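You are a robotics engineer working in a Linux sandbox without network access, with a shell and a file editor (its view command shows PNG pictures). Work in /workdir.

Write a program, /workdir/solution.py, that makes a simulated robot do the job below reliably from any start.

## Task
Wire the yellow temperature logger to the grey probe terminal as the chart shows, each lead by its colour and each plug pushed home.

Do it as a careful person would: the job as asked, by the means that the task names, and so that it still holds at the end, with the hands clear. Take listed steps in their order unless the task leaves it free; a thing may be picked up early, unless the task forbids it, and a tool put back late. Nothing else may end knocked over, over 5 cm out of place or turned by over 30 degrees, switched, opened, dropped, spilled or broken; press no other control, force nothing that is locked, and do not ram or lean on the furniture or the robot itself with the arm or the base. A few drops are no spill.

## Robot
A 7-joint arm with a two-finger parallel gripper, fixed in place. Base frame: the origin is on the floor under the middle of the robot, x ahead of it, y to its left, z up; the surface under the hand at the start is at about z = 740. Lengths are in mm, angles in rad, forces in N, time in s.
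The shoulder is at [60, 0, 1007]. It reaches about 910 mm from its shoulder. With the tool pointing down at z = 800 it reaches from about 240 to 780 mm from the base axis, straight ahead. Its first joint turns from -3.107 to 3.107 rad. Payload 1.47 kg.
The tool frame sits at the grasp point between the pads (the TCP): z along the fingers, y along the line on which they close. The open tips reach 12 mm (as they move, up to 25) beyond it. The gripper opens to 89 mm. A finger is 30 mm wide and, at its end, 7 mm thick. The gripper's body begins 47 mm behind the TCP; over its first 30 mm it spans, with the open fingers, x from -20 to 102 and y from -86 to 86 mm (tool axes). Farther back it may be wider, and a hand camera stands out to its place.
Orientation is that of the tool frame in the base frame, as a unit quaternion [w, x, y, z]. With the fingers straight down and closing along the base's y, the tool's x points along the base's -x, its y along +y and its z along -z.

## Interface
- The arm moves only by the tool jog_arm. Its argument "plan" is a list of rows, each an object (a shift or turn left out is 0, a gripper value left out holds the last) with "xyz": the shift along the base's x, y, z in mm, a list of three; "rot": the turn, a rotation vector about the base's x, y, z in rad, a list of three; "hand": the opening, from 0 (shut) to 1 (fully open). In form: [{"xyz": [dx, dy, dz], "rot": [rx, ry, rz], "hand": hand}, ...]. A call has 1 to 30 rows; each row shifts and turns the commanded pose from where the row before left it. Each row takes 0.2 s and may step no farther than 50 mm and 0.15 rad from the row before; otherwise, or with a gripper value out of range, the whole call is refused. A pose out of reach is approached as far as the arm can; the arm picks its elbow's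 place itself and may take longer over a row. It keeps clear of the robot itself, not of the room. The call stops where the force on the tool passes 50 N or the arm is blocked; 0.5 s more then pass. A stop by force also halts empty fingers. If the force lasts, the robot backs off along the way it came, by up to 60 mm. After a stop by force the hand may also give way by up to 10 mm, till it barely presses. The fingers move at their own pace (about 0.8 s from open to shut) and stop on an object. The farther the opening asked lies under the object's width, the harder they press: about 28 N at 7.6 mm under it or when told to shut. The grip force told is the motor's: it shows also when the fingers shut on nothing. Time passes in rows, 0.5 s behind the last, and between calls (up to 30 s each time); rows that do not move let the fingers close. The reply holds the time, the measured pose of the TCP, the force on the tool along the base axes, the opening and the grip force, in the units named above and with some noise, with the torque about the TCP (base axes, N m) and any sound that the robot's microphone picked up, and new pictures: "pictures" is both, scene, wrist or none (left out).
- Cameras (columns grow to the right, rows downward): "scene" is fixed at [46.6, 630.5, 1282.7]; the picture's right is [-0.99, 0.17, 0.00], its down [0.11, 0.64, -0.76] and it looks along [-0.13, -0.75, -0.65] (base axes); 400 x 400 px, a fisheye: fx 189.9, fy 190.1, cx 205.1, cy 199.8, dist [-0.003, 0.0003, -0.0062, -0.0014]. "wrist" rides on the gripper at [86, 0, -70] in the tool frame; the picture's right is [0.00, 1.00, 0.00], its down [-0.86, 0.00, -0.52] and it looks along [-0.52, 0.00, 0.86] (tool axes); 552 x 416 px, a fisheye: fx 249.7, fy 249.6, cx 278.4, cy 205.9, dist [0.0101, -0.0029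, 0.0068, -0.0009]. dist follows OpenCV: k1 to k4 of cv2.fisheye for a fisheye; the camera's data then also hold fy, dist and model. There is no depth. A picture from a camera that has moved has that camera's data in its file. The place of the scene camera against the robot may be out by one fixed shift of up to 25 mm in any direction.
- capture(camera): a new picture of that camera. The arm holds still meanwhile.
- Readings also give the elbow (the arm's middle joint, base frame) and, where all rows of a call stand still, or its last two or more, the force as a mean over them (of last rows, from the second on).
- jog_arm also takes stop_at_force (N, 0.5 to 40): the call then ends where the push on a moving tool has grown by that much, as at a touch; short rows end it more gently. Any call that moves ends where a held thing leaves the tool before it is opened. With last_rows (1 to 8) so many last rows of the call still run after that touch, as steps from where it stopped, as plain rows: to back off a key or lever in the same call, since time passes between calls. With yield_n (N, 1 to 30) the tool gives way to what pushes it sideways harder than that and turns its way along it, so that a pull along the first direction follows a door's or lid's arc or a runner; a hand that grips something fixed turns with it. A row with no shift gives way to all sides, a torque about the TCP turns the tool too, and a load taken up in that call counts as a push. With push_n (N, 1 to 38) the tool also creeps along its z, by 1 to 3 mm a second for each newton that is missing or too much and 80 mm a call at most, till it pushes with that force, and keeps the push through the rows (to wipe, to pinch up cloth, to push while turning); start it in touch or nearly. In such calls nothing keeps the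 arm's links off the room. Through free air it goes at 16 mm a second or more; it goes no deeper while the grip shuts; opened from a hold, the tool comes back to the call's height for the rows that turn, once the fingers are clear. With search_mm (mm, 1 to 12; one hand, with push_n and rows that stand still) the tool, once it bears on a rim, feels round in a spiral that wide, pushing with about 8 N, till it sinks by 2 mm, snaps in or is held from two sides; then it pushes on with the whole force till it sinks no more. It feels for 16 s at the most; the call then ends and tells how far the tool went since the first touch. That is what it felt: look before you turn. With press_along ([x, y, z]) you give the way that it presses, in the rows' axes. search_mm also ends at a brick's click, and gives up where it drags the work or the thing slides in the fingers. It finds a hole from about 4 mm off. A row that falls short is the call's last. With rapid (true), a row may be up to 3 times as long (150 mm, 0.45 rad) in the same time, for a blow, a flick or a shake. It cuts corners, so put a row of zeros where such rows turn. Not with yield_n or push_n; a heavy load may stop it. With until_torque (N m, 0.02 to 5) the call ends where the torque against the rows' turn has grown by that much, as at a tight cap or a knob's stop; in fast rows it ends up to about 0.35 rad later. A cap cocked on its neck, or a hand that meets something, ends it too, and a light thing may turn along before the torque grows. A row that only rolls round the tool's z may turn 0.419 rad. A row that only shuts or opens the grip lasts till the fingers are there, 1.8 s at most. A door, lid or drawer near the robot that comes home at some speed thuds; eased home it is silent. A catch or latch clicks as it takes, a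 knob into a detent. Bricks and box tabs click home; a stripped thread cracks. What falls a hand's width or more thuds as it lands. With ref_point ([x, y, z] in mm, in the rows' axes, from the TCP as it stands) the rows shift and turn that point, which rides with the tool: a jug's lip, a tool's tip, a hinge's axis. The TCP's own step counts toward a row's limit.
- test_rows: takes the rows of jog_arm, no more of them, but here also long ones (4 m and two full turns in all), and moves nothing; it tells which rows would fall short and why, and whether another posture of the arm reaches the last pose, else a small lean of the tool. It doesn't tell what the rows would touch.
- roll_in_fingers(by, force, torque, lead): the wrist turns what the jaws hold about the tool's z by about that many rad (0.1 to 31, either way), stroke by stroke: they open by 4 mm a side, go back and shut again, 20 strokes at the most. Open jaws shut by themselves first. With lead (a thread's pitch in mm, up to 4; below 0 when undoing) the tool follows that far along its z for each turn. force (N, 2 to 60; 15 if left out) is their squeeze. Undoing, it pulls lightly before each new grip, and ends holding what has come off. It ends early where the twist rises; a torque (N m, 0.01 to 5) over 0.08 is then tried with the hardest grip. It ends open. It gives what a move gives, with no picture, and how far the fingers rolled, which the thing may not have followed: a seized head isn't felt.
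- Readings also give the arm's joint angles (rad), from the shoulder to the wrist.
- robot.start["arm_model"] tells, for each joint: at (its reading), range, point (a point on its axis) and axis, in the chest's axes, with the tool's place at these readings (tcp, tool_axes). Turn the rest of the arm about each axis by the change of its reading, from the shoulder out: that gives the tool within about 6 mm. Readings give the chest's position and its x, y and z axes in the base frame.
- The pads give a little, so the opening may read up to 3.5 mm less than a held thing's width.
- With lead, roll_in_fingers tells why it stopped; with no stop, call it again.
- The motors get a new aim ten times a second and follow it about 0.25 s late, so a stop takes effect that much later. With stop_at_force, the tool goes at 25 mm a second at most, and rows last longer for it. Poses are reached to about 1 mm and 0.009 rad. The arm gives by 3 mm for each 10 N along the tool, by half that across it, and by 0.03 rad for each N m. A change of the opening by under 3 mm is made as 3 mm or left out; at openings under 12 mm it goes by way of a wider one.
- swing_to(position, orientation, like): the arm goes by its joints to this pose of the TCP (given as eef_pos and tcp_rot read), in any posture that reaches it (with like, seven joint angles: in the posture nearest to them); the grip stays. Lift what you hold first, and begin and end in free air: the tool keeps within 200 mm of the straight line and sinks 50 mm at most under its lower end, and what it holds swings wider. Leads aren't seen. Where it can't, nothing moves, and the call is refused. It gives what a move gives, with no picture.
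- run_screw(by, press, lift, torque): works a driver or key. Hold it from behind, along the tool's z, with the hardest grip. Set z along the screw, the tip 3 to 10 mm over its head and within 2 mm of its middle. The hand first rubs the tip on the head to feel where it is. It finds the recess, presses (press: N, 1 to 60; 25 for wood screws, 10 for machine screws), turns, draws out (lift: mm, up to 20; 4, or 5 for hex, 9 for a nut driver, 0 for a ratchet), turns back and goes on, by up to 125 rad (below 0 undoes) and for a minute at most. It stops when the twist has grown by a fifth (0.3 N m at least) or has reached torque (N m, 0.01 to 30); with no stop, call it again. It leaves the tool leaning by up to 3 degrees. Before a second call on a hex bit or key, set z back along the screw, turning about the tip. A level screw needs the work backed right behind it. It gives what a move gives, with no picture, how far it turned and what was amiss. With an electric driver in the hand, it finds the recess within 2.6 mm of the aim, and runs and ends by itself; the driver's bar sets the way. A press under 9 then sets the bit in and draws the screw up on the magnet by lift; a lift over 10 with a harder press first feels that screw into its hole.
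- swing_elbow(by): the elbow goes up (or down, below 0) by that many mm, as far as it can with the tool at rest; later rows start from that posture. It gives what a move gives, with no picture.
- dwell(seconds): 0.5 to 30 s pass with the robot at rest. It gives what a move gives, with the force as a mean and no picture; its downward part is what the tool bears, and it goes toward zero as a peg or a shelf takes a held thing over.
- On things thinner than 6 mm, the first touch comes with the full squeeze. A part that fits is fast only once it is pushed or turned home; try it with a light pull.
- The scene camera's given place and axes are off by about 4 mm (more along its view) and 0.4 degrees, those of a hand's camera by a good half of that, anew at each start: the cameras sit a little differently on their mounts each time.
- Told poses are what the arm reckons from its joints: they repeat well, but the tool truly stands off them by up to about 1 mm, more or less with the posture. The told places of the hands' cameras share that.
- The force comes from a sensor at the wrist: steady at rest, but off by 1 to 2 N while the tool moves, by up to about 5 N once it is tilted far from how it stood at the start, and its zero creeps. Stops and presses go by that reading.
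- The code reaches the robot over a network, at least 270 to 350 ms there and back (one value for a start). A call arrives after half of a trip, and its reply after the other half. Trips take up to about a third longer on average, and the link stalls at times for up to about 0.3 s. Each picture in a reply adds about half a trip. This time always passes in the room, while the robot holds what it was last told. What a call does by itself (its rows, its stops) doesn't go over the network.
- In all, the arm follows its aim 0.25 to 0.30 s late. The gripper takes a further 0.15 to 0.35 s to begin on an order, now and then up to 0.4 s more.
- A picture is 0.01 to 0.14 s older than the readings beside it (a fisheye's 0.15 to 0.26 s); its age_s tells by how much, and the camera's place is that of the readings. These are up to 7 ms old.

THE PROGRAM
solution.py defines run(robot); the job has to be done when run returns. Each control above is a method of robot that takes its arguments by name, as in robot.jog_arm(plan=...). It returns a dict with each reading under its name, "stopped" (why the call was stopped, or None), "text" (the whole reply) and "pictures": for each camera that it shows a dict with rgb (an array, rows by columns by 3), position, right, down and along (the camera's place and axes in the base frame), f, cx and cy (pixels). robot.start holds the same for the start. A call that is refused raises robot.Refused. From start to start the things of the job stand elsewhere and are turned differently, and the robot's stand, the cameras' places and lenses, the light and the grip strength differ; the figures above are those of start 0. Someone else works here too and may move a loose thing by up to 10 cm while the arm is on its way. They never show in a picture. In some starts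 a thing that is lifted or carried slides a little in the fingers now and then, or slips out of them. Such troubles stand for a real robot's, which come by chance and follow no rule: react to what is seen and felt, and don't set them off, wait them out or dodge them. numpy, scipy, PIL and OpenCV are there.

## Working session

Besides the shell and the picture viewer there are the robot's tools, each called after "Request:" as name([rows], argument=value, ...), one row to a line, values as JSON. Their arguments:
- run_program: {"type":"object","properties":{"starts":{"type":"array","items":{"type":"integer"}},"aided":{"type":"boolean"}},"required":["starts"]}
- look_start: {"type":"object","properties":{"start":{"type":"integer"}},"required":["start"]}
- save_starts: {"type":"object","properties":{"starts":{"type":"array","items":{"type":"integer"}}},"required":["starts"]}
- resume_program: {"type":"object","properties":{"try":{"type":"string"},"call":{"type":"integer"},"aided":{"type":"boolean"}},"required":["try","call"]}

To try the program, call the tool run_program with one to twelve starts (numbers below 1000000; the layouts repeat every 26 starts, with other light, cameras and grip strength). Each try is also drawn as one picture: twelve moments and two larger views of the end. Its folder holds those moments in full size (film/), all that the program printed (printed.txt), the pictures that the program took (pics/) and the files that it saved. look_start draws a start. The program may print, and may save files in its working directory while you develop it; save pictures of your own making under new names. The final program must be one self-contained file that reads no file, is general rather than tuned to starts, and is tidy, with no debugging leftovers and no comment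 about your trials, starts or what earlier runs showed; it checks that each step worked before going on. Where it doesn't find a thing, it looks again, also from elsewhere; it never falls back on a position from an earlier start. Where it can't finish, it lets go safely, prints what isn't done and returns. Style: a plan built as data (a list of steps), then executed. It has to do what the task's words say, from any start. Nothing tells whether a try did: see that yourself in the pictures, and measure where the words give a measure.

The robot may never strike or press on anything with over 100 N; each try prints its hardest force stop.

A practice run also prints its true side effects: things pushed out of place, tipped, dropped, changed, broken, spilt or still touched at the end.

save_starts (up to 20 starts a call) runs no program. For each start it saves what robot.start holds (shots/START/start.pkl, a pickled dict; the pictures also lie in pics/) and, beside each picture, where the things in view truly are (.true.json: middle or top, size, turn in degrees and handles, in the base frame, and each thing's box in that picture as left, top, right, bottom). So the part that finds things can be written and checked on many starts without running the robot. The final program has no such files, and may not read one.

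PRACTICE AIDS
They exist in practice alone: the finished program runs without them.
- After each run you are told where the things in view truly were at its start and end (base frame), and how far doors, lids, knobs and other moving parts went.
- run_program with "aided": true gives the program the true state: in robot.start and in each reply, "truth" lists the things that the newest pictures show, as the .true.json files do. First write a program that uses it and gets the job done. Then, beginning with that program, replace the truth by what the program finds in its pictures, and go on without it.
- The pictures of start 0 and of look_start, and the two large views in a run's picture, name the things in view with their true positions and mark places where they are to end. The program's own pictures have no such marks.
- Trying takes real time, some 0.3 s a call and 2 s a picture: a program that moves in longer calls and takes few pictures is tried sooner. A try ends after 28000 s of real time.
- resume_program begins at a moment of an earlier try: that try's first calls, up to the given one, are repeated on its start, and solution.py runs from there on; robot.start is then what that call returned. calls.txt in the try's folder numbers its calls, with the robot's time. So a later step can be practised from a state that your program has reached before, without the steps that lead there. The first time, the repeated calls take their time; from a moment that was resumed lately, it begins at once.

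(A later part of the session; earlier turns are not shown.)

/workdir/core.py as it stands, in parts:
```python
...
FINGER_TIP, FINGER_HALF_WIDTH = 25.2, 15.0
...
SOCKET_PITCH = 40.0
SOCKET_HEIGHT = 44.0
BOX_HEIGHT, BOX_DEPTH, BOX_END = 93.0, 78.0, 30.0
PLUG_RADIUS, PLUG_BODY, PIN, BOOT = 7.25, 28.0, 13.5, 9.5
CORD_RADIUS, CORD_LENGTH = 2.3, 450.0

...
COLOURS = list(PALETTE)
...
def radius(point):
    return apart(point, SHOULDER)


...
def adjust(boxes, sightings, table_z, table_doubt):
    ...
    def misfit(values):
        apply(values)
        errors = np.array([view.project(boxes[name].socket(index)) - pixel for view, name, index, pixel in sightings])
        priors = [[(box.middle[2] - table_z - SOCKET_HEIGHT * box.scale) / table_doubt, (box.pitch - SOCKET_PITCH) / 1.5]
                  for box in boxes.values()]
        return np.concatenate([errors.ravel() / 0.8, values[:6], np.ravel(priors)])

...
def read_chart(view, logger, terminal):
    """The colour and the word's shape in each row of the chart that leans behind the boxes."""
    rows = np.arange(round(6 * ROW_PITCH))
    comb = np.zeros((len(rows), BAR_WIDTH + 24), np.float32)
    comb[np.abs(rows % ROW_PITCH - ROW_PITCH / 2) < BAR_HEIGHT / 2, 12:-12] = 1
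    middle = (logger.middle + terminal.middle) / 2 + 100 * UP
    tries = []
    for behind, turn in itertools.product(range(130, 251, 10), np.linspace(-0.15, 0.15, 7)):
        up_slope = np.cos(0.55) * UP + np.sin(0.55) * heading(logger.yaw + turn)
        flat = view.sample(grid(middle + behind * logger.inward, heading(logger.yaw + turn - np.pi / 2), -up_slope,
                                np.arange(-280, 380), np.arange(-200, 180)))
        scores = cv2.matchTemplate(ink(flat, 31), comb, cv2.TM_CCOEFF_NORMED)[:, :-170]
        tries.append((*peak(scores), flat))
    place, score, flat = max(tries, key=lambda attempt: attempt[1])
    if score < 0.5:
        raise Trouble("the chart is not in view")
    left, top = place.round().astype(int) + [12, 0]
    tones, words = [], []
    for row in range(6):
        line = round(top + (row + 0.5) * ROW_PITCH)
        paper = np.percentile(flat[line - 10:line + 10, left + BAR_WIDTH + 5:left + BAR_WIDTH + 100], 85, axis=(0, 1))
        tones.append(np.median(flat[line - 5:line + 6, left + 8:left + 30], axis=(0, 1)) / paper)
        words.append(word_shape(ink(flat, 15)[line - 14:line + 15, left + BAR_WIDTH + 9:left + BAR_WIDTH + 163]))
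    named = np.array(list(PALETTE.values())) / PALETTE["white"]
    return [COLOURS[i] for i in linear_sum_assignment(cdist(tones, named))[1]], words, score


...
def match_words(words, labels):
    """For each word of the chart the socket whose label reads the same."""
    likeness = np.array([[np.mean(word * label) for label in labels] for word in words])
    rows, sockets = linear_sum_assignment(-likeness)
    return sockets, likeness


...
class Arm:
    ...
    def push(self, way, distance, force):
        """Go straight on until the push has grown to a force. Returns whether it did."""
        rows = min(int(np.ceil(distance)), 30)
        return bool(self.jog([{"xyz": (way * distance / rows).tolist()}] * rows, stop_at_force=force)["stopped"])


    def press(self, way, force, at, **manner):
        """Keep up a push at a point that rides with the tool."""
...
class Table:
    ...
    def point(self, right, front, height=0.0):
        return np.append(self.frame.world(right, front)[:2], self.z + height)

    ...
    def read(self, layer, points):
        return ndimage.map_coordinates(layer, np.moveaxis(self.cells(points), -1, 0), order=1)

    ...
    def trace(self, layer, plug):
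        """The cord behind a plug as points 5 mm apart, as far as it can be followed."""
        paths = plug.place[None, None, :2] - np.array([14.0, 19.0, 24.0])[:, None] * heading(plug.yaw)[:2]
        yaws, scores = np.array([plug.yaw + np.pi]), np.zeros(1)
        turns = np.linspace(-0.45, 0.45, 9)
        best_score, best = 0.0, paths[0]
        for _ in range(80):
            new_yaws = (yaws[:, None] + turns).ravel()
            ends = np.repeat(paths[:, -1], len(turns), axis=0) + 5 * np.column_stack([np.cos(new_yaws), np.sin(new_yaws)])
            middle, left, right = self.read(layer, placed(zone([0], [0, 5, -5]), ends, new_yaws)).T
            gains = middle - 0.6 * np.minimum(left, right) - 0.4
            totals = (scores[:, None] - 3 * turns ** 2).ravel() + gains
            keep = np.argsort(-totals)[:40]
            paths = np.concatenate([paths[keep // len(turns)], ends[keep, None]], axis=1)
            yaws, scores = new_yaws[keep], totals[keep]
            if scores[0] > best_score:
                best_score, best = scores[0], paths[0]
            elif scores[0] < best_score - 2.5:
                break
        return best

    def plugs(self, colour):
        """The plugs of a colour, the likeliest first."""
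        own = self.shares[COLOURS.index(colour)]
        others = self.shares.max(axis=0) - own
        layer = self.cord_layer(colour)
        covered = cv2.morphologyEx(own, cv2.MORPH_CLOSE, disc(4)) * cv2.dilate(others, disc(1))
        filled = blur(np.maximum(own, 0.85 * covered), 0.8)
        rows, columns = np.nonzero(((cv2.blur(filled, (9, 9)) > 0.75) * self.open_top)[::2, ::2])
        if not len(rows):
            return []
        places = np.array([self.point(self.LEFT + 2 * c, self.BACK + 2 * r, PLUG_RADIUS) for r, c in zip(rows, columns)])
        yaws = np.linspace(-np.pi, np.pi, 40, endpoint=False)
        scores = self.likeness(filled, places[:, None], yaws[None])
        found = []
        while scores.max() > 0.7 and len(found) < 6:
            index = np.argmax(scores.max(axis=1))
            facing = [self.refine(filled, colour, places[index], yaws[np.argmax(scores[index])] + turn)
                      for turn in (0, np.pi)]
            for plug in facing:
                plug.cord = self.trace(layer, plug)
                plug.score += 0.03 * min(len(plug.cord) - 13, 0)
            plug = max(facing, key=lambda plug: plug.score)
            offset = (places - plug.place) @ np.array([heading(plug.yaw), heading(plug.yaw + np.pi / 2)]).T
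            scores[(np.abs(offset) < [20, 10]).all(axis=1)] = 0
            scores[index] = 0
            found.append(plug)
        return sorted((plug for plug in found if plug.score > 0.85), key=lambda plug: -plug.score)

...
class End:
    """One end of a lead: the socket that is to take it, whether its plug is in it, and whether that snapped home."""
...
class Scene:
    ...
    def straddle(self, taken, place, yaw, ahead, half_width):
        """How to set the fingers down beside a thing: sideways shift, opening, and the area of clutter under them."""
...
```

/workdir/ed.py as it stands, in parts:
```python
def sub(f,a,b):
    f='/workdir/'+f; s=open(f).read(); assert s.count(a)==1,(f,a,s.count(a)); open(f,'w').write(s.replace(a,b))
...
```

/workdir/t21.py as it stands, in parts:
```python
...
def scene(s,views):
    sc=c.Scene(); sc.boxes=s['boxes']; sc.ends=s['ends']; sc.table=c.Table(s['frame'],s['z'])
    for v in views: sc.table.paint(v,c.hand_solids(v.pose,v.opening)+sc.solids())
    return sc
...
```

```bash
cd /workdir && sed -n 900,1413p core.py
```

```text
        half = abs(second - first) / 2
        right, front, _ = logger.local(places).T
        inside = half - np.abs(right - (first + second) / 2)
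        depth = np.interp(inside, [0, half], [100, PLUG_BODY + np.sqrt((CORD_LENGTH / 2) ** 2 - min(half, 200) ** 2)])
        return np.minimum(inside + 30, depth + 10 - front)

    def hindrance(self, colour, other):
        """How much another lead is in this one's way: under where it is to hang, or on top of its cord."""
        buried = sum(np.clip(self.intrusion(colour, plug.place) / 40 + 0.5, 0, 1) for plug in self.loose[other])
        return buried + 3 * any(self.table.lies_under(plug, other) for plug in self.loose[colour])

    def patience(self, colour):
        """How well a lead can wait: least when half wired, or when it is in the others' way."""
        if len(self.open_ends(colour)) == 1:
            return -1500
        return 60 * sum(self.hindrance(colour, other) - self.hindrance(other, colour) for other in self.loose)

    def plug_grasp(self, plug, end, taken):
        """A grasp of the plug that also suits its socket, or None."""
        table = self.table
        shift, opening, clutter = self.straddle(taken, plug.place, plug.yaw, GRIP_AHEAD, PLUG_RADIUS)
        foreign = table.shares.max(axis=0) - table.shares[COLOURS.index(plug.colour)]
        clutter += table.read(foreign, placed(zone(range(-12, 10), range(-5, 6)), plug.place, np.array(plug.yaw))).sum()
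        for pitch in PITCHES:
            pose = fingertips_at(plug.place + shift, plug.yaw, pitch, GRIP_AHEAD, GRIP_BELOW)
            grasp = Grasp(pose, opening, plug, 4 * clutter + 500 * max(1.15 - plug.score, 0), end)
            if reachable(self.seat(grasp, -3)) and self.admits(pose, opening):
                return grasp
        return None

    def twin_cost(self, grasp, twin):
        """How hard a lead's second plug will be to take once the first is in."""
        box, socket = self.boxes[grasp.end.box], self.socket(grasp.end)
        other = next(end for end in self.open_ends(twin.colour) if end is not grasp.end)
        later = self.plug_grasp(twin, other, self.table.taken * (self.table.shares[COLOURS.index(twin.colour)] == 0))
        way = [socket, socket - 70 * box.inward, grasp.plug.cord[min(len(grasp.plug.cord) - 1, 40)]]
        strand = np.concatenate([np.linspace(a[:2], b[:2], 20) for a, b in zip(way, way[1:])])
        spread = (socket - twin.place) @ box.right
        crossing = (grasp.plug.place - twin.place) @ box.right * spread < 0
        return (min(2 * later.cost if later else np.inf, 400) + 5 * max(70 - apart(strand, twin.place).min(), 0)
                + 2 * max(apart(twin.place, socket) - CORD_REACH, 0) + 80 * crossing + 0.7 * max(160 - abs(spread), 0))

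    def grasps(self, colour):
        """The ways to get on with a lead: plug in an end, draw an awkward plug free, or clear others from its way."""
        ends, plugs = self.open_ends(colour), self.loose[colour]
        grasps = [grasp for plug in plugs for end in ends if (grasp := self.plug_grasp(plug, end, self.table.taken))]
        awkward = [plug for plug in plugs if all(grasp.cost > EASY for grasp in grasps if grasp.plug is plug)]
        if len(plugs) < len(ends):
            awkward += [hidden for hidden in self.table.hidden_plugs(colour)
                        if all(apart(plug.cord[:6], hidden.place).min() > 20 for plug in plugs)]
        in_the_way = [plug for plug in itertools.chain(*self.loose.values())
                      if plug.colour != colour and self.intrusion(colour, plug.place) > 0]
        for grasp in grasps:
            grasp.cost += 500 * (len(ends) - len(plugs)) + 350 * len(in_the_way)
            grasp.cost += sum(self.twin_cost(grasp, twin) for twin in plugs if twin is not grasp.plug)
        return grasps + [grasp for plug in awkward + in_the_way for grasp in self.drags(plug, colour)]

    def landing_costs(self, plug, places, yaws, room, colour):
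        """How badly each of these places suits a plug while the lead of a colour is wired."""
        table, outward = self.table, -self.table.frame.inward
        space = table.read(room, placed(zone([-16, -3, 10, 25], [0]), places, yaws)).min(axis=-1)
        right, front, _ = table.frame.local(places).T
        costs = 5 * np.maximum(30 - space, 0) + 3 * np.maximum(front - 235, 0) + np.maximum(-140 - right, 0)
        costs += 300 * ~table.covers(places + 50 * outward)
        for twin in self.loose[plug.colour]:
            costs += 150 * ~table.covers(twin.place + 0.5 * (places - plug.place) + 35 * outward)
        weights = {other: 5 if other == colour else 2 if other not in self.loose else colour != plug.colour
                   for other in COLOURS if other != plug.colour}
        return costs + np.max([weight * np.maximum(self.intrusion(other, places) + 25, 0)
                               for other, weight in weights.items()], axis=0)

    def drags(self, plug, colour):
        """Ways to draw a plug back for the sake of a lead, by its body or its cord: the best few for each grip."""
        table = self.table
        room, own = table.room_without(plug), table.shares[COLOURS.index(plug.colour)]
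        anchors = [self.socket(end) for end in self.ends if end.plugged and end.colour == plug.colour]
        snags = np.max([share * (colour != plug.colour) * (40 if colour in self.loose else 200)
                        for colour, share in zip(COLOURS, table.shares)], axis=0)
        turns, lengths = zone(np.linspace(-1.2, 1.2, 9), range(50, 211, 20)).T
        grasps = []
        for i in ([0] if plug.score > 1 else []) + [*range(6, min(len(plug.cord) - 3, 58), 2)]:
            place = np.append(plug.cord[i], table.z)
            yaw = direction(plug.cord[i - 3] - plug.cord[i + 3]) if i else plug.yaw
            shift, opening, clutter = self.straddle(table.taken, place, yaw, FINGER_HALF_WIDTH, 5.0 if i else PLUG_RADIUS)
            poses = [fingertips_at(place + shift, yaw, pitch, FINGER_HALF_WIDTH, 0.0) for pitch in PITCHES[:3]]
            pose = next((pose for pose in poses if self.admits(pose, opening)), None)
            if pose is None or table.read(own, plug.cord[max(i - 2, 0):i + 3]).mean() < 0.5:
                continue
            leash = 5 * i + PLUG_BODY / 2
            moves = -lengths[:, None] * np.array([heading(yaw + turn) for turn in turns])
            places, yaws = trail(plug.place, place, moves, leash)
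            between = table.read(table.taken, placed(zone(range(-14, 15), range(-7, 8)), place, np.array(yaw))).mean()
            grip_cost = (min(20 * clutter, 400) + clutter + 8 * max(21 - opening, 0) + 100 * pose[4] + leash
                         + 300 * max(between - 0.5, 0) * (i > 0))
            snagged = table.read(snags, np.linspace(place + 0 * moves, place + 1.1 * moves, 80)).max(axis=0)
            costs = (60 + grip_cost + 300 * max(0.5 - plug.score, 0) + 0.15 * lengths + 70 * turns ** 2 + snagged
                     + self.landing_costs(plug, places, yaws, room, colour))
            drags = ((Grasp(pose, opening, plug, costs[k], drag_to=pose + [*moves[k], turns[k] / 2, 0, 0]),
                      fingertips_at(places[k], yaws[k], 0.2, GRIP_AHEAD + 15, GRIP_BELOW)) for k in np.argsort(costs))
            grasps += itertools.islice(
                (grasp for grasp, next_grip in drags
                 if all(apart(grasp.drag_to, anchor) < CORD_LENGTH - leash for anchor in anchors)
                 and table.covers(grasp.drag_to) and self.admits(grasp.drag_to, 25) and self.admits(next_grip, 40)), 3)
        return grasps

    def resting_pose(self, grasp):
        """A pose that lays a held plug on a roomy spot between where it was and where it is to go."""
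        table, yaw = self.table, self.table.frame.yaw
        spots = np.array([table.point(right, front, PLUG_RADIUS)
                          for right in range(-200, 450, 10) for front in range(120, 260, 10)])
        space = table.read(table.room_without(grasp.plug), placed(zone([-25, -3, 20], [0]), spots, np.array(yaw)))
        costs = 5 * np.maximum(35 - space.min(axis=1), 0) + 0.3 * np.linalg.norm(spots - grasp.plug.place, axis=1)
        for end in self.ends:
            if end.plugged and end.colour == grasp.plug.colour:
                costs += 3 * np.maximum(np.linalg.norm(spots - self.socket(end), axis=1) - CORD_REACH, 0)
        poses = (fingertips_at(spot, yaw, grasp.pose[4], GRIP_AHEAD, GRIP_BELOW) for spot in spots[np.argsort(costs)])
        return next((pose for pose in poses if self.admits(pose, 30)), grasp.pose)


# ---------------------------------------------------------------- the job

LOOK_HEIGHT, CARRY_HEIGHT = 135.0, 75.0
AROUND_PLUG, PINCH = 2 * PLUG_RADIUS + 8, 1.4
IN_MOUTH = 4.2

# Approaches to a socket: the plug's supposed droop, whether to feel round for the hole, and the depth that will do.
APPROACHES = [(0.0, False, 5.5), (0.3, True, 7.0), (0.12, True, 7.0), (-0.15, True, 7.0), (0.0, True, 5.5)]

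# Places to look at, to the right of and in front of the logger's middle.
SURVEY = [(-190, 60), (0, 95), (190, 95), (390, 90)]
WIDER_SURVEY = [(-200, -30), (-150, 220), (100, 220), (350, 220), (470, 20)]


class Job:
    """The steps of the plan. Each raises Trouble unless it has seen or felt that it worked."""

    def __init__(self, robot):
        self.arm = Arm(robot)
        self.scene = Scene()
        self.views = []
        self.side = np.sign(self.arm.pose[3] - bearing(self.arm.pose))
        self.start_view = View(robot.start["pictures"]["wrist"])
        self.tried = []

    # ------------------------------------------------------------ looking

    def look_back(self, position, lean, toward):
        """A picture with the camera on the robot's side of the hand, which looks outward."""
        around = np.clip(self.side * (toward - bearing(position)) + np.pi, 2.0, 2.45)
        self.arm.go(leaning(position, bearing(position) + self.side * around, lean, toward))
        self.views.append(self.arm.look())
        return self.views[-1]

    def look_down(self, place, yaw):
        """A picture from over a place on the table, painted into the map."""
        arm, scene = self.arm, self.scene
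        yaw = bearing(place) + np.clip(wrap(yaw - bearing(place)), -2.6, 2.6)
        poses = []
        for short, pitch in itertools.product(range(0, 200, 25), (np.clip((radius(place) - 340) / 400, 0, 0.3), 0, 0.5)):
            position = np.append(place[:2], scene.table.z + LOOK_HEIGHT) - (55 + 65 * pitch) * heading(yaw)
            pose = np.array([*position - short * heading(bearing(place)), yaw, pitch, 0.0])
            too_far = scene.overreach(np.concatenate(hand_solids(pose, FULL_OPENING))) + 25
            poses.append(shifted(pose, -max(too_far, 0) * scene.boxes["terminal"].right))
        arm.swing(next(filter(reachable, poses), poses[0]))
        if arm.opening < FULL_OPENING - 3:
            arm.grip(FULL_OPENING)
        view = arm.look()
        scene.table.paint(view, hand_solids(arm.pose, arm.opening) + scene.solids())
        return view

    def survey(self, spots):
        table = self.scene.table
        places = [table.point(*spot) for spot in spots]
        if np.linalg.norm(places[0] - self.arm.pose[:3]) > np.linalg.norm(places[-1] - self.arm.pose[:3]):
            places.reverse()
        return [self.look_down(place, table.frame.yaw) for place in places]

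    def fit_boxes(self, table_z=ROUGH_TABLE_Z, table_doubt=10.0):
        """Place the sockets and the camera's mount by all pictures so far."""
        boxes = self.scene.boxes
        for window in (14, 5, 3):
            sightings = [(view, name, index, sight_socket(view, boxes[name], index, window))
                         for view in self.views for name in boxes for index in range(6)]
            sightings = [sighting for sighting in sightings if sighting[3] is not None]
            if len({sighting[1:3] for sighting in sightings}) < 12:
                raise Trouble("not all twelve sockets were seen")
            mount, error = adjust(boxes, sightings, table_z, table_doubt)
            for view in self.views:
                view.remount(mount)
        if error > 0.6:
            raise Trouble("the pictures disagree about the sockets")
        self.arm.mount = mount

    # ------------------------------------------------------------ steps

    def find_logger(self, attempt):
        near = None if attempt else spot_logger(self.start_view)
        for turn in (0.0, -0.7, 0.7, -1.4, 1.4):
            if near is None:
                near = spot_logger(self.look_back(SHOULDER + 380 * heading(turn) + 40 * UP, 0.1, turn))
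        if near is None:
            raise Trouble("nothing yellow is in view")
        for short, z in ((230, 960), (150, 900)):
            view = self.look_back(np.append(near[:2], z) - short * heading(bearing(near)), 0.25, bearing(near))
            near = spot_logger(view)
            if near is None:
                break
            logger = find_socket_row(view, near, yellow=True)
            if logger is not None:
                self.scene.boxes["logger"] = logger
                return
        raise Trouble("the logger's sockets were not found")

    def find_terminal(self, attempt):
        boxes = self.scene.boxes
        logger, front, above = boxes["logger"], 70 + 25 * attempt, 115 + 10 * attempt
        self.views = self.views[-1:]
        self.look_back(logger.world(0, front, above), 0.35, logger.yaw)
        view = self.look_back(logger.world(270, front, above), 0.35, logger.yaw)
        terminal = find_socket_row(view, logger.world(300, 0), yellow=False)
        if terminal is None:
            raise Trouble("the terminal's sockets were not found")
        boxes["terminal"] = terminal
        self.fit_boxes()

    def read_wiring(self, attempt):
        logger, terminal = self.scene.boxes["logger"], self.scene.boxes["terminal"]
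        clearing = logger.world(120, 190, 200)
        if attempt:
            self.arm.go(np.array([*clearing, self.arm.pose[3], 0, 0]))
        view = self.look_back(logger.world((200, 130, 250)[attempt % 3], 10, 285), 0.55, logger.yaw)
        self.arm.go(np.array([*clearing, self.arm.pose[3], 0, 0]))
        self.arm.swing(np.array([*clearing, logger.yaw, 0, 0]))
        colours, words, _ = read_chart(view, logger, terminal)
        self.arm.swing(np.array([*terminal.world(-15 * attempt, 60, 95), terminal.yaw, 0.3, 0]))
        sockets, likeness = match_words(words, read_labels(self.arm.look(), terminal))
        if np.any(likeness.argmax(axis=1) != sockets) or likeness[range(6), sockets].min() < 0.45:
            raise Trouble("the chart's words do not match the terminal's labels")
        self.scene.ends = [End(colour, box, int(index)) for channel, (colour, socket) in enumerate(zip(colours, sockets))
                           for box, index in (("logger", channel), ("terminal", socket))]

    def map_table(self, attempt):
        logger = self.scene.boxes["logger"]
        self.scene.table = table = Table(logger, logger.middle[2] - SOCKET_HEIGHT)
        self.views += self.survey(SURVEY)
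        self.fit_boxes()
        room = table.room_without()
        spots = [table.point(right, front) for right in range(-100, 400, 10) for front in range(130, 260, 10)]
        spot = spots[np.argmax(table.read(room, np.array(spots)))]
        pose = fingertips_at(spot, logger.yaw, 0.0, FINGER_HALF_WIDTH, 0.0)
        self.arm.go(shifted(pose, 90 * UP), opening=2 * PLUG_RADIUS)
        self.arm.go(shifted(pose, 12 * UP), step=20)
        touched = not self.arm.move(shifted(pose, -8 * UP), step=0.8, stop_at_force=2.5)
        height = self.arm.pose[2] - FINGER_TIP
        self.rise()
        if not touched or abs(height - table.z) > 7:
            raise Trouble("the table was not felt where it should be")
        self.fit_boxes(height, 0.15)
        table.z = height
        table.forget()

    def wire_one_end(self, attempt):
        """Put one more plug into its socket, first drawing plugs clear where need be."""
        for _ in range(12):
            grasp = self.choose_grasp()
            self.tried.append(grasp)
            try:
                if grasp.end is None:
                    self.tug(grasp)
                    continue
                self.pick(grasp)
                self.carry(grasp)
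                self.insert(grasp)
                self.tried.pop()
                return
            except Trouble:
                self.set_down(grasp)
                raise
            finally:
                self.scene.table.forget()
                self.rise()
        raise Trouble("no plug came free")

    def inspect(self, attempt):
        """Look at every socket, and put right what is amiss."""
        scene = self.scene
        for (name, box), half in itertools.product(scene.boxes.items(), (0, 1)):
            view = self.look_down(box.world((3 * half - 1.5) * box.pitch, 60 + 8 * (attempt % 3)), box.yaw)
            for end in scene.ends:
                if end.box == name and end.index // 3 == half:
                    coloured = shows_colour(view, scene.socket(end), box.yaw, end.colour)
                    covered = sight_socket(view, box, end.index, 3) is None
                    end.plugged &= coloured or covered
                    end.home = coloured and covered and not stands_proud(view, box, end.index)
        amiss = [end for end in scene.ends if not end.home]
        for end in amiss:
            if end.plugged:
                self.press_again(end)
            else:
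                self.wire_one_end(attempt)
        if amiss:
            raise Trouble(f"{amiss[0]} did not look right")

    def stand_back(self, attempt):
        logger = self.scene.boxes["logger"]
        self.rise()
        self.arm.swing(np.array([*logger.world(120, 220, 200), logger.yaw, 0, 0]))

    # ------------------------------------------------------------ choosing

    def best_grasp(self):
        scene = self.scene
        best, lowest = None, np.inf
        for patience, colour in sorted((scene.patience(colour), colour) for colour in scene.loose):
            for grasp in scene.grasps(colour) if patience < lowest else ():
                price = patience + grasp.cost + 60 * sum(map(grasp.repeats, self.tried))
                if price < lowest:
                    best, lowest = grasp, price
        if best is None:
            raise Trouble("no loose plug is in reach")
        return best

    def choose_grasp(self):
        """The best grasp, confirmed by a picture from straight above it."""
        scene = self.scene
        for spots in (SURVEY, WIDER_SURVEY):
            self.survey(spots)
            scene.loose = {colour: scene.loose_plugs(colour) for colour in COLOURS if scene.open_ends(colour)}
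            wanted = [colour for colour in scene.loose if len(scene.open_ends(colour)) == 1] or scene.loose
            if all(len(scene.loose[colour]) == len(scene.open_ends(colour)) for colour in wanted):
                break
        looked = []
        for _ in range(12):
            grasp = self.best_grasp()
            colour = grasp.plug.colour
            if any(apart(grasp.pose, seen.pose) < 30 and seen.plug.colour == colour for seen in looked):
                return grasp
            looked.append(grasp)
            self.look_down(grasp.pose[:3] + 4 * heading(grasp.pose[3]), grasp.pose[3])
            scene.loose[colour] = scene.loose_plugs(colour)
        raise Trouble("no plug stands up to a closer look")

    # ------------------------------------------------------------ handling

    def rise(self):
        """Go straight up, and shed a cord that has caught on the fingers."""
        arm = self.arm
        low, high = arm.pose, np.array([*arm.pose[:2], self.scene.table.z + LOOK_HEIGHT, *arm.pose[3:]])
        for opening, shift in ((45, 25), (8, -25), (25, 0)):
            if arm.pose[2] > high[2] - 5 or arm.move(high, step=6, stop_at_force=5):
                return
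            arm.move(shifted(low, 5 * UP), step=6, stop_at_force=5)
            arm.grip(opening)
            high[:2] = (low[:3] + shift * heading(low[3]))[:2]
        raise Stuck("a cord has caught on the fingers")

    def lower_onto(self, grasp, beyond, leeway):
        """Set the open fingers down at a grasp; they may meet something up to `leeway` above it."""
        arm = self.arm
        arm.go(np.array([*grasp.pose[:2], arm.pose[2], *grasp.pose[3:]]), opening=grasp.opening)
        arm.go(shifted(grasp.pose, 55 * UP), step=20)
        if not arm.move(shifted(grasp.pose, 7 * UP), step=4, stop_at_force=4):
            raise Trouble("the fingers came down on something")
        for _ in range(2):
            if arm.move(shifted(grasp.pose, -beyond * UP), step=0.7, stop_at_force=2.5):
                return
            if arm.pose[2] < grasp.pose[2] + leeway:
                arm.move(shifted(arm.pose, 0.6 * UP))
                return
        raise Trouble("the fingers came down on a cord")

    def pick(self, grasp):
        arm = self.arm
        self.lower_onto(grasp, 0.0, max(4 - 6 * grasp.pose[4], 1.8))
        grasp.raised = arm.pose[2] - grasp.pose[2]
        arm.grip(0.0)
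        if abs(arm.opening - 2 * PLUG_RADIUS) > 2:
            raise Trouble(f"the fingers closed to {arm.opening} mm, not on a plug alone")

    def tug(self, grasp):
        """Draw a lead back along the table, giving way where it comes taut, and let go of it."""
        arm = self.arm
        self.lower_onto(grasp, 3.0, 2.5)
        arm.grip(PINCH)
        if not PINCH + 0.3 < arm.opening < 2 * PLUG_RADIUS + 2:
            raise Trouble(f"the fingers closed to {arm.opening} mm, not on a lead")
        lifted = shifted(arm.pose, 15 * UP)
        if not arm.move(lifted, shifted(grasp.drag_to, 15 * UP), step=8, stop_at_force=3):
            arm.move(arm.pose + (lifted - arm.pose) * 25 / max(apart(lifted, arm.pose), 25), step=5)
        arm.move(np.array([*arm.pose[:2], grasp.pose[2] + 3, *arm.pose[3:]]), step=2, stop_at_force=2.5)
        arm.grip(max(20.0, arm.opening + 8))

    def carry(self, grasp):
        """Draw the plug out backward, lift it and bring it in front of its socket."""
        arm, logger = self.arm, self.scene.boxes["logger"]
        lifted = shifted(arm.pose, 6 * UP)
        drawn = shifted(lifted, -20 * heading(grasp.pose[3]))
        raised = shifted(drawn, (CARRY_HEIGHT - PLUG_RADIUS - 6) * UP)
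        outside = shifted(raised, -max(80 - logger.local(raised[:3])[1], 0) * logger.inward)
        staging = shifted(self.scene.seat(grasp, 45), (CARRY_HEIGHT - SOCKET_HEIGHT) * UP)
        arm.go(lifted, drawn, raised, outside, staging, step=20, turn=0.12, stop_at_force=7)
        if arm.opening < 2 * PLUG_RADIUS - 2:
            raise Trouble("the plug slipped out")
        nose = self.scene.socket(grasp.end) + (arm.pose - self.scene.seat(grasp, 0))[:3]
        if not shows_colour(arm.look(), nose, arm.pose[3], grasp.end.colour):
            raise Trouble(f"the plug in the fingers does not look {grasp.end.colour}")

    def start_pin(self, grasp, droop, feel):
        """Put the pin to its socket and press as hard as the grip allows. Returns how deep it went."""
        arm, scene = self.arm, self.scene
        socket, inward = scene.socket(grasp.end), scene.boxes[grasp.end.box].inward

        def depth():
            return PIN if "snap" in arm.sounds else (arm.pose - scene.seat(grasp, PIN, droop))[:3] @ inward

        arm.go(scene.seat(grasp, PIN + 12, droop), step=5, stop_at_force=8)
        arm.move(scene.seat(grasp, PIN + 8, droop), step=3, stop_at_force=8)
        arm.push(inward, 25, 4)
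        arm.press(inward, 10, socket, yield_n=1)
        if feel and depth() < IN_MOUTH:
            arm.press(inward, 10, socket, search_mm=5)
        if IN_MOUTH <= depth() < PIN:
            arm.press(inward, 18, socket, yield_n=1)
        arm.ease(inward)
        if arm.opening < 2 * PLUG_RADIUS - 2:
            raise Trouble("the plug slipped out")
        return depth()

    def insert(self, grasp):
        """Start the pin, allowing for a plug that sits askew in the fingers, and if need be go on from behind."""
        arm, end = self.arm, grasp.end
        arm.sounds = ""
        for droop, feel, enough in APPROACHES:
            if self.start_pin(grasp, droop, feel) > enough:
                break
            arm.move(shifted(arm.pose, -16 * self.scene.boxes[end.box].inward), step=2, stop_at_force=18)
        else:
            raise Trouble("the pin did not find the socket")
        end.plugged = True
        arm.grip(AROUND_PLUG)
        if "snap" not in arm.sounds:
            self.press_from_behind(end)
        end.home = "snap" in arm.sounds

    def press_from_behind(self, end):
        """Press a started plug home with the fingers forked over its boot."""
        arm, box, socket = self.arm, self.scene.boxes[end.box], self.scene.socket(end)
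        pose = self.scene.fork_pose(end)
        arm.go(pose, step=8, turn=0.08)
        arm.go(pose)
        arm.grip(1.22 * PLUG_RADIUS * box.scale)
        end.plugged = arm.push(box.inward, FORK_GAP + 9, 5)
        for force in (22, 30, 38, 38):
            if end.plugged and "snap" not in arm.sounds:
                arm.press(box.inward, force, socket - PLUG_BODY * box.inward, yield_n=1)
                end.plugged = (arm.pose - pose)[:3] @ box.inward < FORK_GAP + 9
        arm.ease(box.inward)
        arm.move(shifted(arm.pose, -5 * box.inward), step=3)
        arm.grip(AROUND_PLUG)
        if not end.plugged:
            raise Trouble(f"{end} is not there")

    def press_again(self, end):
        arm = self.arm
        around = shifted(self.scene.fork_pose(end), 30 * self.scene.boxes[end.box].inward)
        arm.swing(shifted(around, 65 * UP))
        arm.grip(AROUND_PLUG)
        arm.sounds = ""
        try:
            arm.go(around, step=5, stop_at_force=5)
            self.press_from_behind(end)
        finally:
            self.rise()

    def set_down(self, grasp):
        """Lay a plug that has been lifted on a clear spot, and open the fingers."""
        arm = self.arm
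        if grasp.end and arm.reply["grip_force"] > 10 and arm.opening > 2 and arm.pose[2] > grasp.pose[2] + 10:
            rest = self.scene.resting_pose(grasp)
            clear = shifted(arm.pose, -25 * heading(arm.pose[3]))
            above = shifted(rest, (CARRY_HEIGHT - PLUG_RADIUS) * UP)
            if not arm.move(clear, np.array([*clear[:2], above[2], *clear[3:]]), above, step=10, stop_at_force=8):
                rest = np.array([*arm.pose[:2], rest[2], *arm.pose[3:]])
            arm.move(shifted(rest, 2 * UP), step=4, stop_at_force=3)
        arm.grip(max(grasp.opening, arm.opening + 6))


def perform(robot, name, step, attempts):
    for attempt in range(attempts):
        try:
            return step(attempt)
        except (Trouble, robot.Refused) as trouble:
            print(f"{name}: {trouble}")
    raise Stuck(f"could not {name}")


def run(robot):
    job = Job(robot)
    plan = [("find the logger", job.find_logger, 3),
            ("find the probe terminal", job.find_terminal, 3),
            ("read the chart", job.read_wiring, 3),
            ("map the table", job.map_table, 2),
            *[(f"plug in end {number} of 12", job.wire_one_end, 12) for number in range(1, 13)],
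            ("inspect the wiring", job.inspect, 5),
            ("stand back", job.stand_back, 2)]
    try:
        for step in plan:
            perform(robot, *step)
        print("All six leads are wired as the chart shows.")
    except Stuck as reason:
        print(f"Not done: {reason}.")
        for end in job.scene.ends:
            if not end.home:
                print(f"Not home: {end}.")
```

```bash
cd /workdir && cat dev.py sm.py solution.py
```

```text
"""Development wrapper: logs calls and maps to files."""
import sys; sys.path.insert(0,'/workdir')
import core as c, dbg, numpy as np, cv2, pickle, time, traceback, functools
np.set_printoptions(suppress=True,precision=1,linewidth=250)
LOG=None; N=[0]; STATE={}; T0=time.time()
def log(*a):
    global LOG
    if LOG is None: LOG=open('log.txt','w')
    print(*a,file=LOG,flush=True)
MAXT=2400; MAXTROUBLE=12
class Abort(BaseException): pass
class Spy:
    def __init__(s,r): s.r=r; s.start=r.start; s.Refused=r.Refused; s.n=0; s.pics=[]; s.truth=None
    def swing_to(s,**k):
        try: return s.said(s.r.swing_to(**k),'swing',{})
        except s.Refused as e: log('   REFUSED swing',e); raise
    def jog_arm(s,plan,**k): return s.said(s.r.jog_arm(plan=plan,**k),len(plan),k)
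    def said(s,r,rows,k):
        s.n+=1; s.last=r
        j=STATE.get('job'); b=j and j.scene.boxes.get('logger')
        loc=b.local(r['eef_pos']) if b else np.array(r['eef_pos'])
        extra=' '.join(f'{a}={np.round(v,1)}' for a,v in k.items() if a not in('press_along','ref_point'))
        log(f'   #{s.n} t={r["clock"]:.0f} rows={rows} {extra} -> {loc} w={r["grip_width"]}/{r["grip_force"]:.0f} el={(np.array(r["elbow"])-c.SHOULDER)@c.heading(c.bearing(r["eef_pos"])+np.pi/2):.0f} F={np.array(r.get("mean force",r["wrist_force"]))}',('HEARD '+str(r['heard'])) if 'heard' in r else '',('STOP '+str(r['stopped'])[:45]) if r['stopped'] else '',r.get('the tool went since the first touch',''))
        return r
    def capture(s,camera):
        r=s.r.capture(camera=camera); s.n+=1; s.truth=r.get('truth'); j=STATE['job']
        s.pics.append(dict(n=s.n,pic=r['pictures'][camera],truth=s.truth,pose=j.arm.pose.copy(),opening=j.arm.opening,where=STATE.get('where')))
        log(f'   #{s.n} picture {len(s.pics)-1}')
        return r
def wrapm(name,after=None):
    f=getattr(c.Job,name,None)
    if f is None: return
    @functools.wraps(f)
    def g(self,*a,**k):
        STATE['job']=self; old=STATE.get('where'); STATE['where']=name
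        log(f'{name} real={time.time()-T0:.0f}',*[desc(self,x) for x in a])
        if name=='choose_grasp' and (STATE['spy'].last['clock']>MAXT or STATE.get('troubles',0)>=MAXTROUBLE): raise Abort()
        try: r=f(self,*a,**k)
        except c.Trouble as e:
            if name=='wire_one_end': STATE['troubles']=STATE.get('troubles',0)+1
            else: log(f'!! {name}: {e}')
            raise
        finally: STATE['where']=old
        if after: after(self,r,*a)
        return r
    setattr(c.Job,name,g)
def desc(job,x):
    if isinstance(x,c.Grasp):
        l=job.scene.boxes['logger']
        return f'[{x.plug.colour} at {l.local(x.pose[:3])[:2]} yaw {c.wrap(x.pose[3]-l.yaw):.2f} pitch {x.pose[4]} open {x.opening:.1f} clutter 0 score {x.plug.score:.2f} cost {x.cost:.0f} -> '+(f'{x.end.box}{x.end.index}]' if x.end else f'tug {l.local(x.drag_to[:3])[:2]}]')
    return x if isinstance(x,(int,float,c.End)) else ''
def drawmap(job,g):
    tb=job.scene.table; im=dbg.draw(tb,[p for k in {e.colour for e in job.scene.open_ends()} for p in job.scene.loose_plugs(k)] if STATE.get('slow') else [g.plug])
    for s in c.hand_solids(g.pose,g.opening)[:2]:
        cv2.polylines(im,[cv2.convexHull(np.array([dbg.cell(tb,p) for p in s],np.int32))],True,(0,255,255),1)
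    if g.drag_to is not None: cv2.arrowedLine(im,dbg.cell(tb,g.pose[:3]),dbg.cell(tb,g.drag_to[:3]),(0,255,255),1)
    cv2.putText(im,f'{N[0]} #{STATE["spy"].n} {desc(job,g)}',(10,60),0,.5,(255,255,255)); cv2.imwrite(f'map{N[0]:02d}.png',im[40:540]); N[0]+=1
    STATE.setdefault('snaps',[]).append(pickle.dumps(dict(n=STATE['spy'].n,boxes=job.scene.boxes,ends=job.scene.ends,z=tb.z,frame=tb.frame,mount=job.arm.mount,grasp=g,npics=len(STATE['spy'].pics))))
    tr=STATE['spy'].truth
    if tr and g.end:
        t=min([t for t in tr if 'plug' in t['name']],key=lambda t:np.linalg.norm(np.array(t['centre'])-g.plug.place),default=None)
        if t: d=g.plug.place-t['centre']; log('   truth',t['name'],'along %.1f across %.1f z %.1f yaw %.1f tilt %s'%(d@c.heading(g.plug.yaw)+2.5,d@c.heading(g.plug.yaw+np.pi/2),d[2],(np.degrees(g.plug.yaw)-t['yaw'])%180-90,t.get('tilt')),'table',round(tb.z-t['foot_top_z'][0],1))
def held(job,r,g,v):
    tr=STATE['spy'].truth
    if tr:
        p=job.arm.pose; ex=p[:3]-(c.fingertips_at(np.zeros(3),p[3],g.pose[4],c.GRIP_AHEAD,c.GRIP_BELOW)[:3])
        t=min([t for t in tr if 'plug' in t['name']],key=lambda t:np.linalg.norm(np.array(t['centre'])-ex),default=None)
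        if t: d=t['centre']-ex; log('   held',t['name'],'along %.1f across %.1f z %.1f yaw %.1f tilt %s'%(d@c.heading(p[3])-2.5,d@c.heading(p[3]+np.pi/2),d[2],(t['yaw']-np.degrees(p[3]))%180-90,t.get('tilt')))
for n in 'find_logger find_terminal read_wiring map_table wire_one_end pick tug carry insert press_from_behind press_again set_down inspect'.split(): wrapm(n)
wrapm('choose_grasp',drawmap); wrapm('check_hold',held)
def run(robot,body=None):
    spy=STATE['spy']=Spy(robot)
    try: (body or c.run)(spy)
    except Abort: print('ABORTED')
    except Exception: log(traceback.format_exc()); print(traceback.format_exc()[-600:])
    j=STATE['job']
    print('HOME',sum(e.home for e in j.scene.ends),'of',sum(e.plugged for e in j.scene.ends),'sim',round(spy.last['clock']),'real',round(time.time()-T0),'calls',spy.n,'maps',N[0])
    pickle.dump(dict(pics=spy.pics,snaps=STATE.get('snaps')),open('log.pkl','wb'))
import sys,re,glob
for run in sys.argv[1:]:
  for f in sorted(glob.glob(f'runs/{run}*/log.txt')):
    print('==',f.split('/')[1]); line=''; k=-1; where=None; t=0; looks=0
    for l in open(f):
        m=re.match(r'(\w+) real=\d+ ?(.*)',l)
        if m:
            where=m[1]
            if where=='choose_grasp': looks=0
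            if where in('pick','tug'):
                if line: print(line)
                k+=1; g=re.match(r'\[(\w+) at \[(.*?)\] yaw (\S+) pitch (\S+) open \S+ clutter (\S+) score (\S+) cost (\S+) -> (.*)\]',m[2])
                at=','.join('%.0f'%float(x) for x in g[2].split())
                line=f'{k} #{n} t{t} L{looks} {g[1]} {at} y{g[3]} p{g[4]} c{g[7]} s{g[6]} '+re.sub(r'\.\d*','',g[8]).replace('terminal','T').replace('logger','L').replace('  ',' ')
            if where=='press_from_behind': line+=' FORK'
        elif l.startswith('!!'): line+=' !'+l.split(': ',1)[1][:45].strip()
        elif (m:=re.match(r'\s+#(\d+) (t=(\d+))?',l)):
            n=m[1]
            if m[3]: t=m[3]
            else: looks+=1
            if 'search_mm' in l: line+=' SEARCH'
            if 'HEARD' in l: line+=' '+l.split('HEARD')[1].split()[0]+'@'+((re.search(r'(?:stop_at_force|push_n)=(\d+)',l) or [0,where])[1])
    print(line)
import sys; sys.path.insert(0,'/workdir')
from dev import run
```

```bash
cd /workdir && cat build.py ed.py && awk 'length>120 {print FILENAME": "FNR": "length}' src/*.py; python3 -m pyflakes core.py 2>&1 | head; python3 - <<'E'
import ast,re
s=open('core.py').read()
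t=ast.parse(s)
names=set()
for n in ast.walk(t):
    if isinstance(n,(ast.FunctionDef,ast.ClassDef)): names.add(n.name)
    if isinstance(n,ast.Name) and isinstance(n.ctx,ast.Store): names.add(n.id)
    if isinstance(n,ast.Attribute) and isinstance(n.ctx,ast.Store): names.add(n.attr)
for n in sorted(names):
    if len(re.findall(r'\b'+n+r'\b',s))<2: print('unused',n)
E
```

```text
import glob
open('/workdir/core.py','w').write(''.join(open(f).read() for f in sorted(glob.glob('/workdir/src/*.py'))).rstrip()+'\n')
def sub(f,a,b):
    f='/workdir/'+f; s=open(f).read(); assert s.count(a)==1,(f,a,s.count(a)); open(f,'w').write(s.replace(a,b))
def between(f,a,b,new):
    f='/workdir/'+f; s=open(f).read(); i=s.index(a); j=s.index(b,i) if b else len(s); open(f,'w').write(s[:i]+new+s[j:])
src/20_boxes.py: 128: 121
src/40_table.py: 171: 122
src/40_table.py: 194: 121
src/50_grasp.py: 213: 122
src/60_job.py: 40: 121
src/60_job.py: 120: 121
python3.13: No module named pyflakes
unused BOOT
unused CORD_RADIUS
unused __str__
```

```bash
cd /workdir && cp -r src src_old4 && python3 - <<'E'
from ed import *
sub('src/00_head.py','PLUG_RADIUS, PLUG_BODY, PIN, BOOT = 7.25, 28.0, 13.5, 9.5\nCORD_RADIUS, CORD_LENGTH = 2.3, 450.0','PLUG_RADIUS, PLUG_BODY, PIN = 7.25, 28.0, 13.5\nCORD_LENGTH = 450.0')
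sub('src/20_boxes.py','''        priors = [[(box.middle[2] - table_z - SOCKET_HEIGHT * box.scale) / table_doubt, (box.pitch - SOCKET_PITCH) / 1.5]
                  for box in boxes.values()]''','''        priors = [[(box.middle[2] - table_z - SOCKET_HEIGHT * box.scale) / table_doubt,
                   (box.pitch - SOCKET_PITCH) / 1.5] for box in boxes.values()]''')
sub('src/30_arm.py','''stop_at_force=force)["stopped"])


    def press''','''stop_at_force=force)["stopped"])

    def press''')
sub('src/40_table.py','''            ends = np.repeat(paths[:, -1], len(turns), axis=0) + 5 * np.column_stack([np.cos(new_yaws), np.sin(new_yaws)])
''','''            steps = 5 * np.column_stack([np.cos(new_yaws), np.sin(new_yaws)])
            ends = np.repeat(paths[:, -1], len(turns), axis=0) + steps
''')
sub('src/40_table.py','''        places = np.array([self.point(self.LEFT + 2 * c, self.BACK + 2 * r, PLUG_RADIUS) for r, c in zip(rows, columns)])
''','''        places = np.array([self.point(self.LEFT + 2 * column, self.BACK + 2 * row, PLUG_RADIUS)
                           for row, column in zip(rows, columns)])
''')
sub('src/50_grasp.py','''            shift, opening, clutter = self.straddle(table.taken, place, yaw, FINGER_HALF_WIDTH, 5.0 if i else PLUG_RADIUS)
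''','''            half_width = 5.0 if i else PLUG_RADIUS
            shift, opening, clutter = self.straddle(table.taken, place, yaw, FINGER_HALF_WIDTH, half_width)
''')
sub('src/50_grasp.py','''        snags = np.max([share * (colour != plug.colour) * (40 if colour in self.loose else 200)
                        for colour, share in zip(COLOURS, table.shares)], axis=0)''','''        snags = np.max([share * (other != plug.colour) * (40 if other in self.loose else 200)
                        for other, share in zip(COLOURS, table.shares)], axis=0)''')
sub('src/60_job.py','''        poses = []
        for short, pitch in itertools.product(range(0, 200, 25), (np.clip((radius(place) - 340) / 400, 0, 0.3), 0, 0.5)):
''','''        pitches = (np.clip((radius(place) - 340) / 400, 0, 0.3), 0, 0.5)
        poses = []
        for short, pitch in itertools.product(range(0, 200, 25), pitches):
''')
sub('src/60_job.py','''        self.scene.ends = [End(colour, box, int(index)) for channel, (colour, socket) in enumerate(zip(colours, sockets))
                           for box''','''        self.scene.ends = [End(colour, box, int(index))
                           for channel, (colour, socket) in enumerate(zip(colours, sockets))
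                           for box''')
sub('src/25_chart.py','[1]], words, score','[1]], words')
sub('src/60_job.py','colours, words, _ = read_chart','colours, words = read_chart')
sub('src/25_chart.py','''    rows, sockets = linear_sum_assignment(-likeness)
    return sockets, likeness''','''    return linear_sum_assignment(-likeness)[1], likeness''')
E
python3 build.py && python3 -c "import core" && awk 'length>120' core.py | wc -l; cat solution.py
```

```text
0
import sys; sys.path.insert(0,'/workdir')
from dev import run
```

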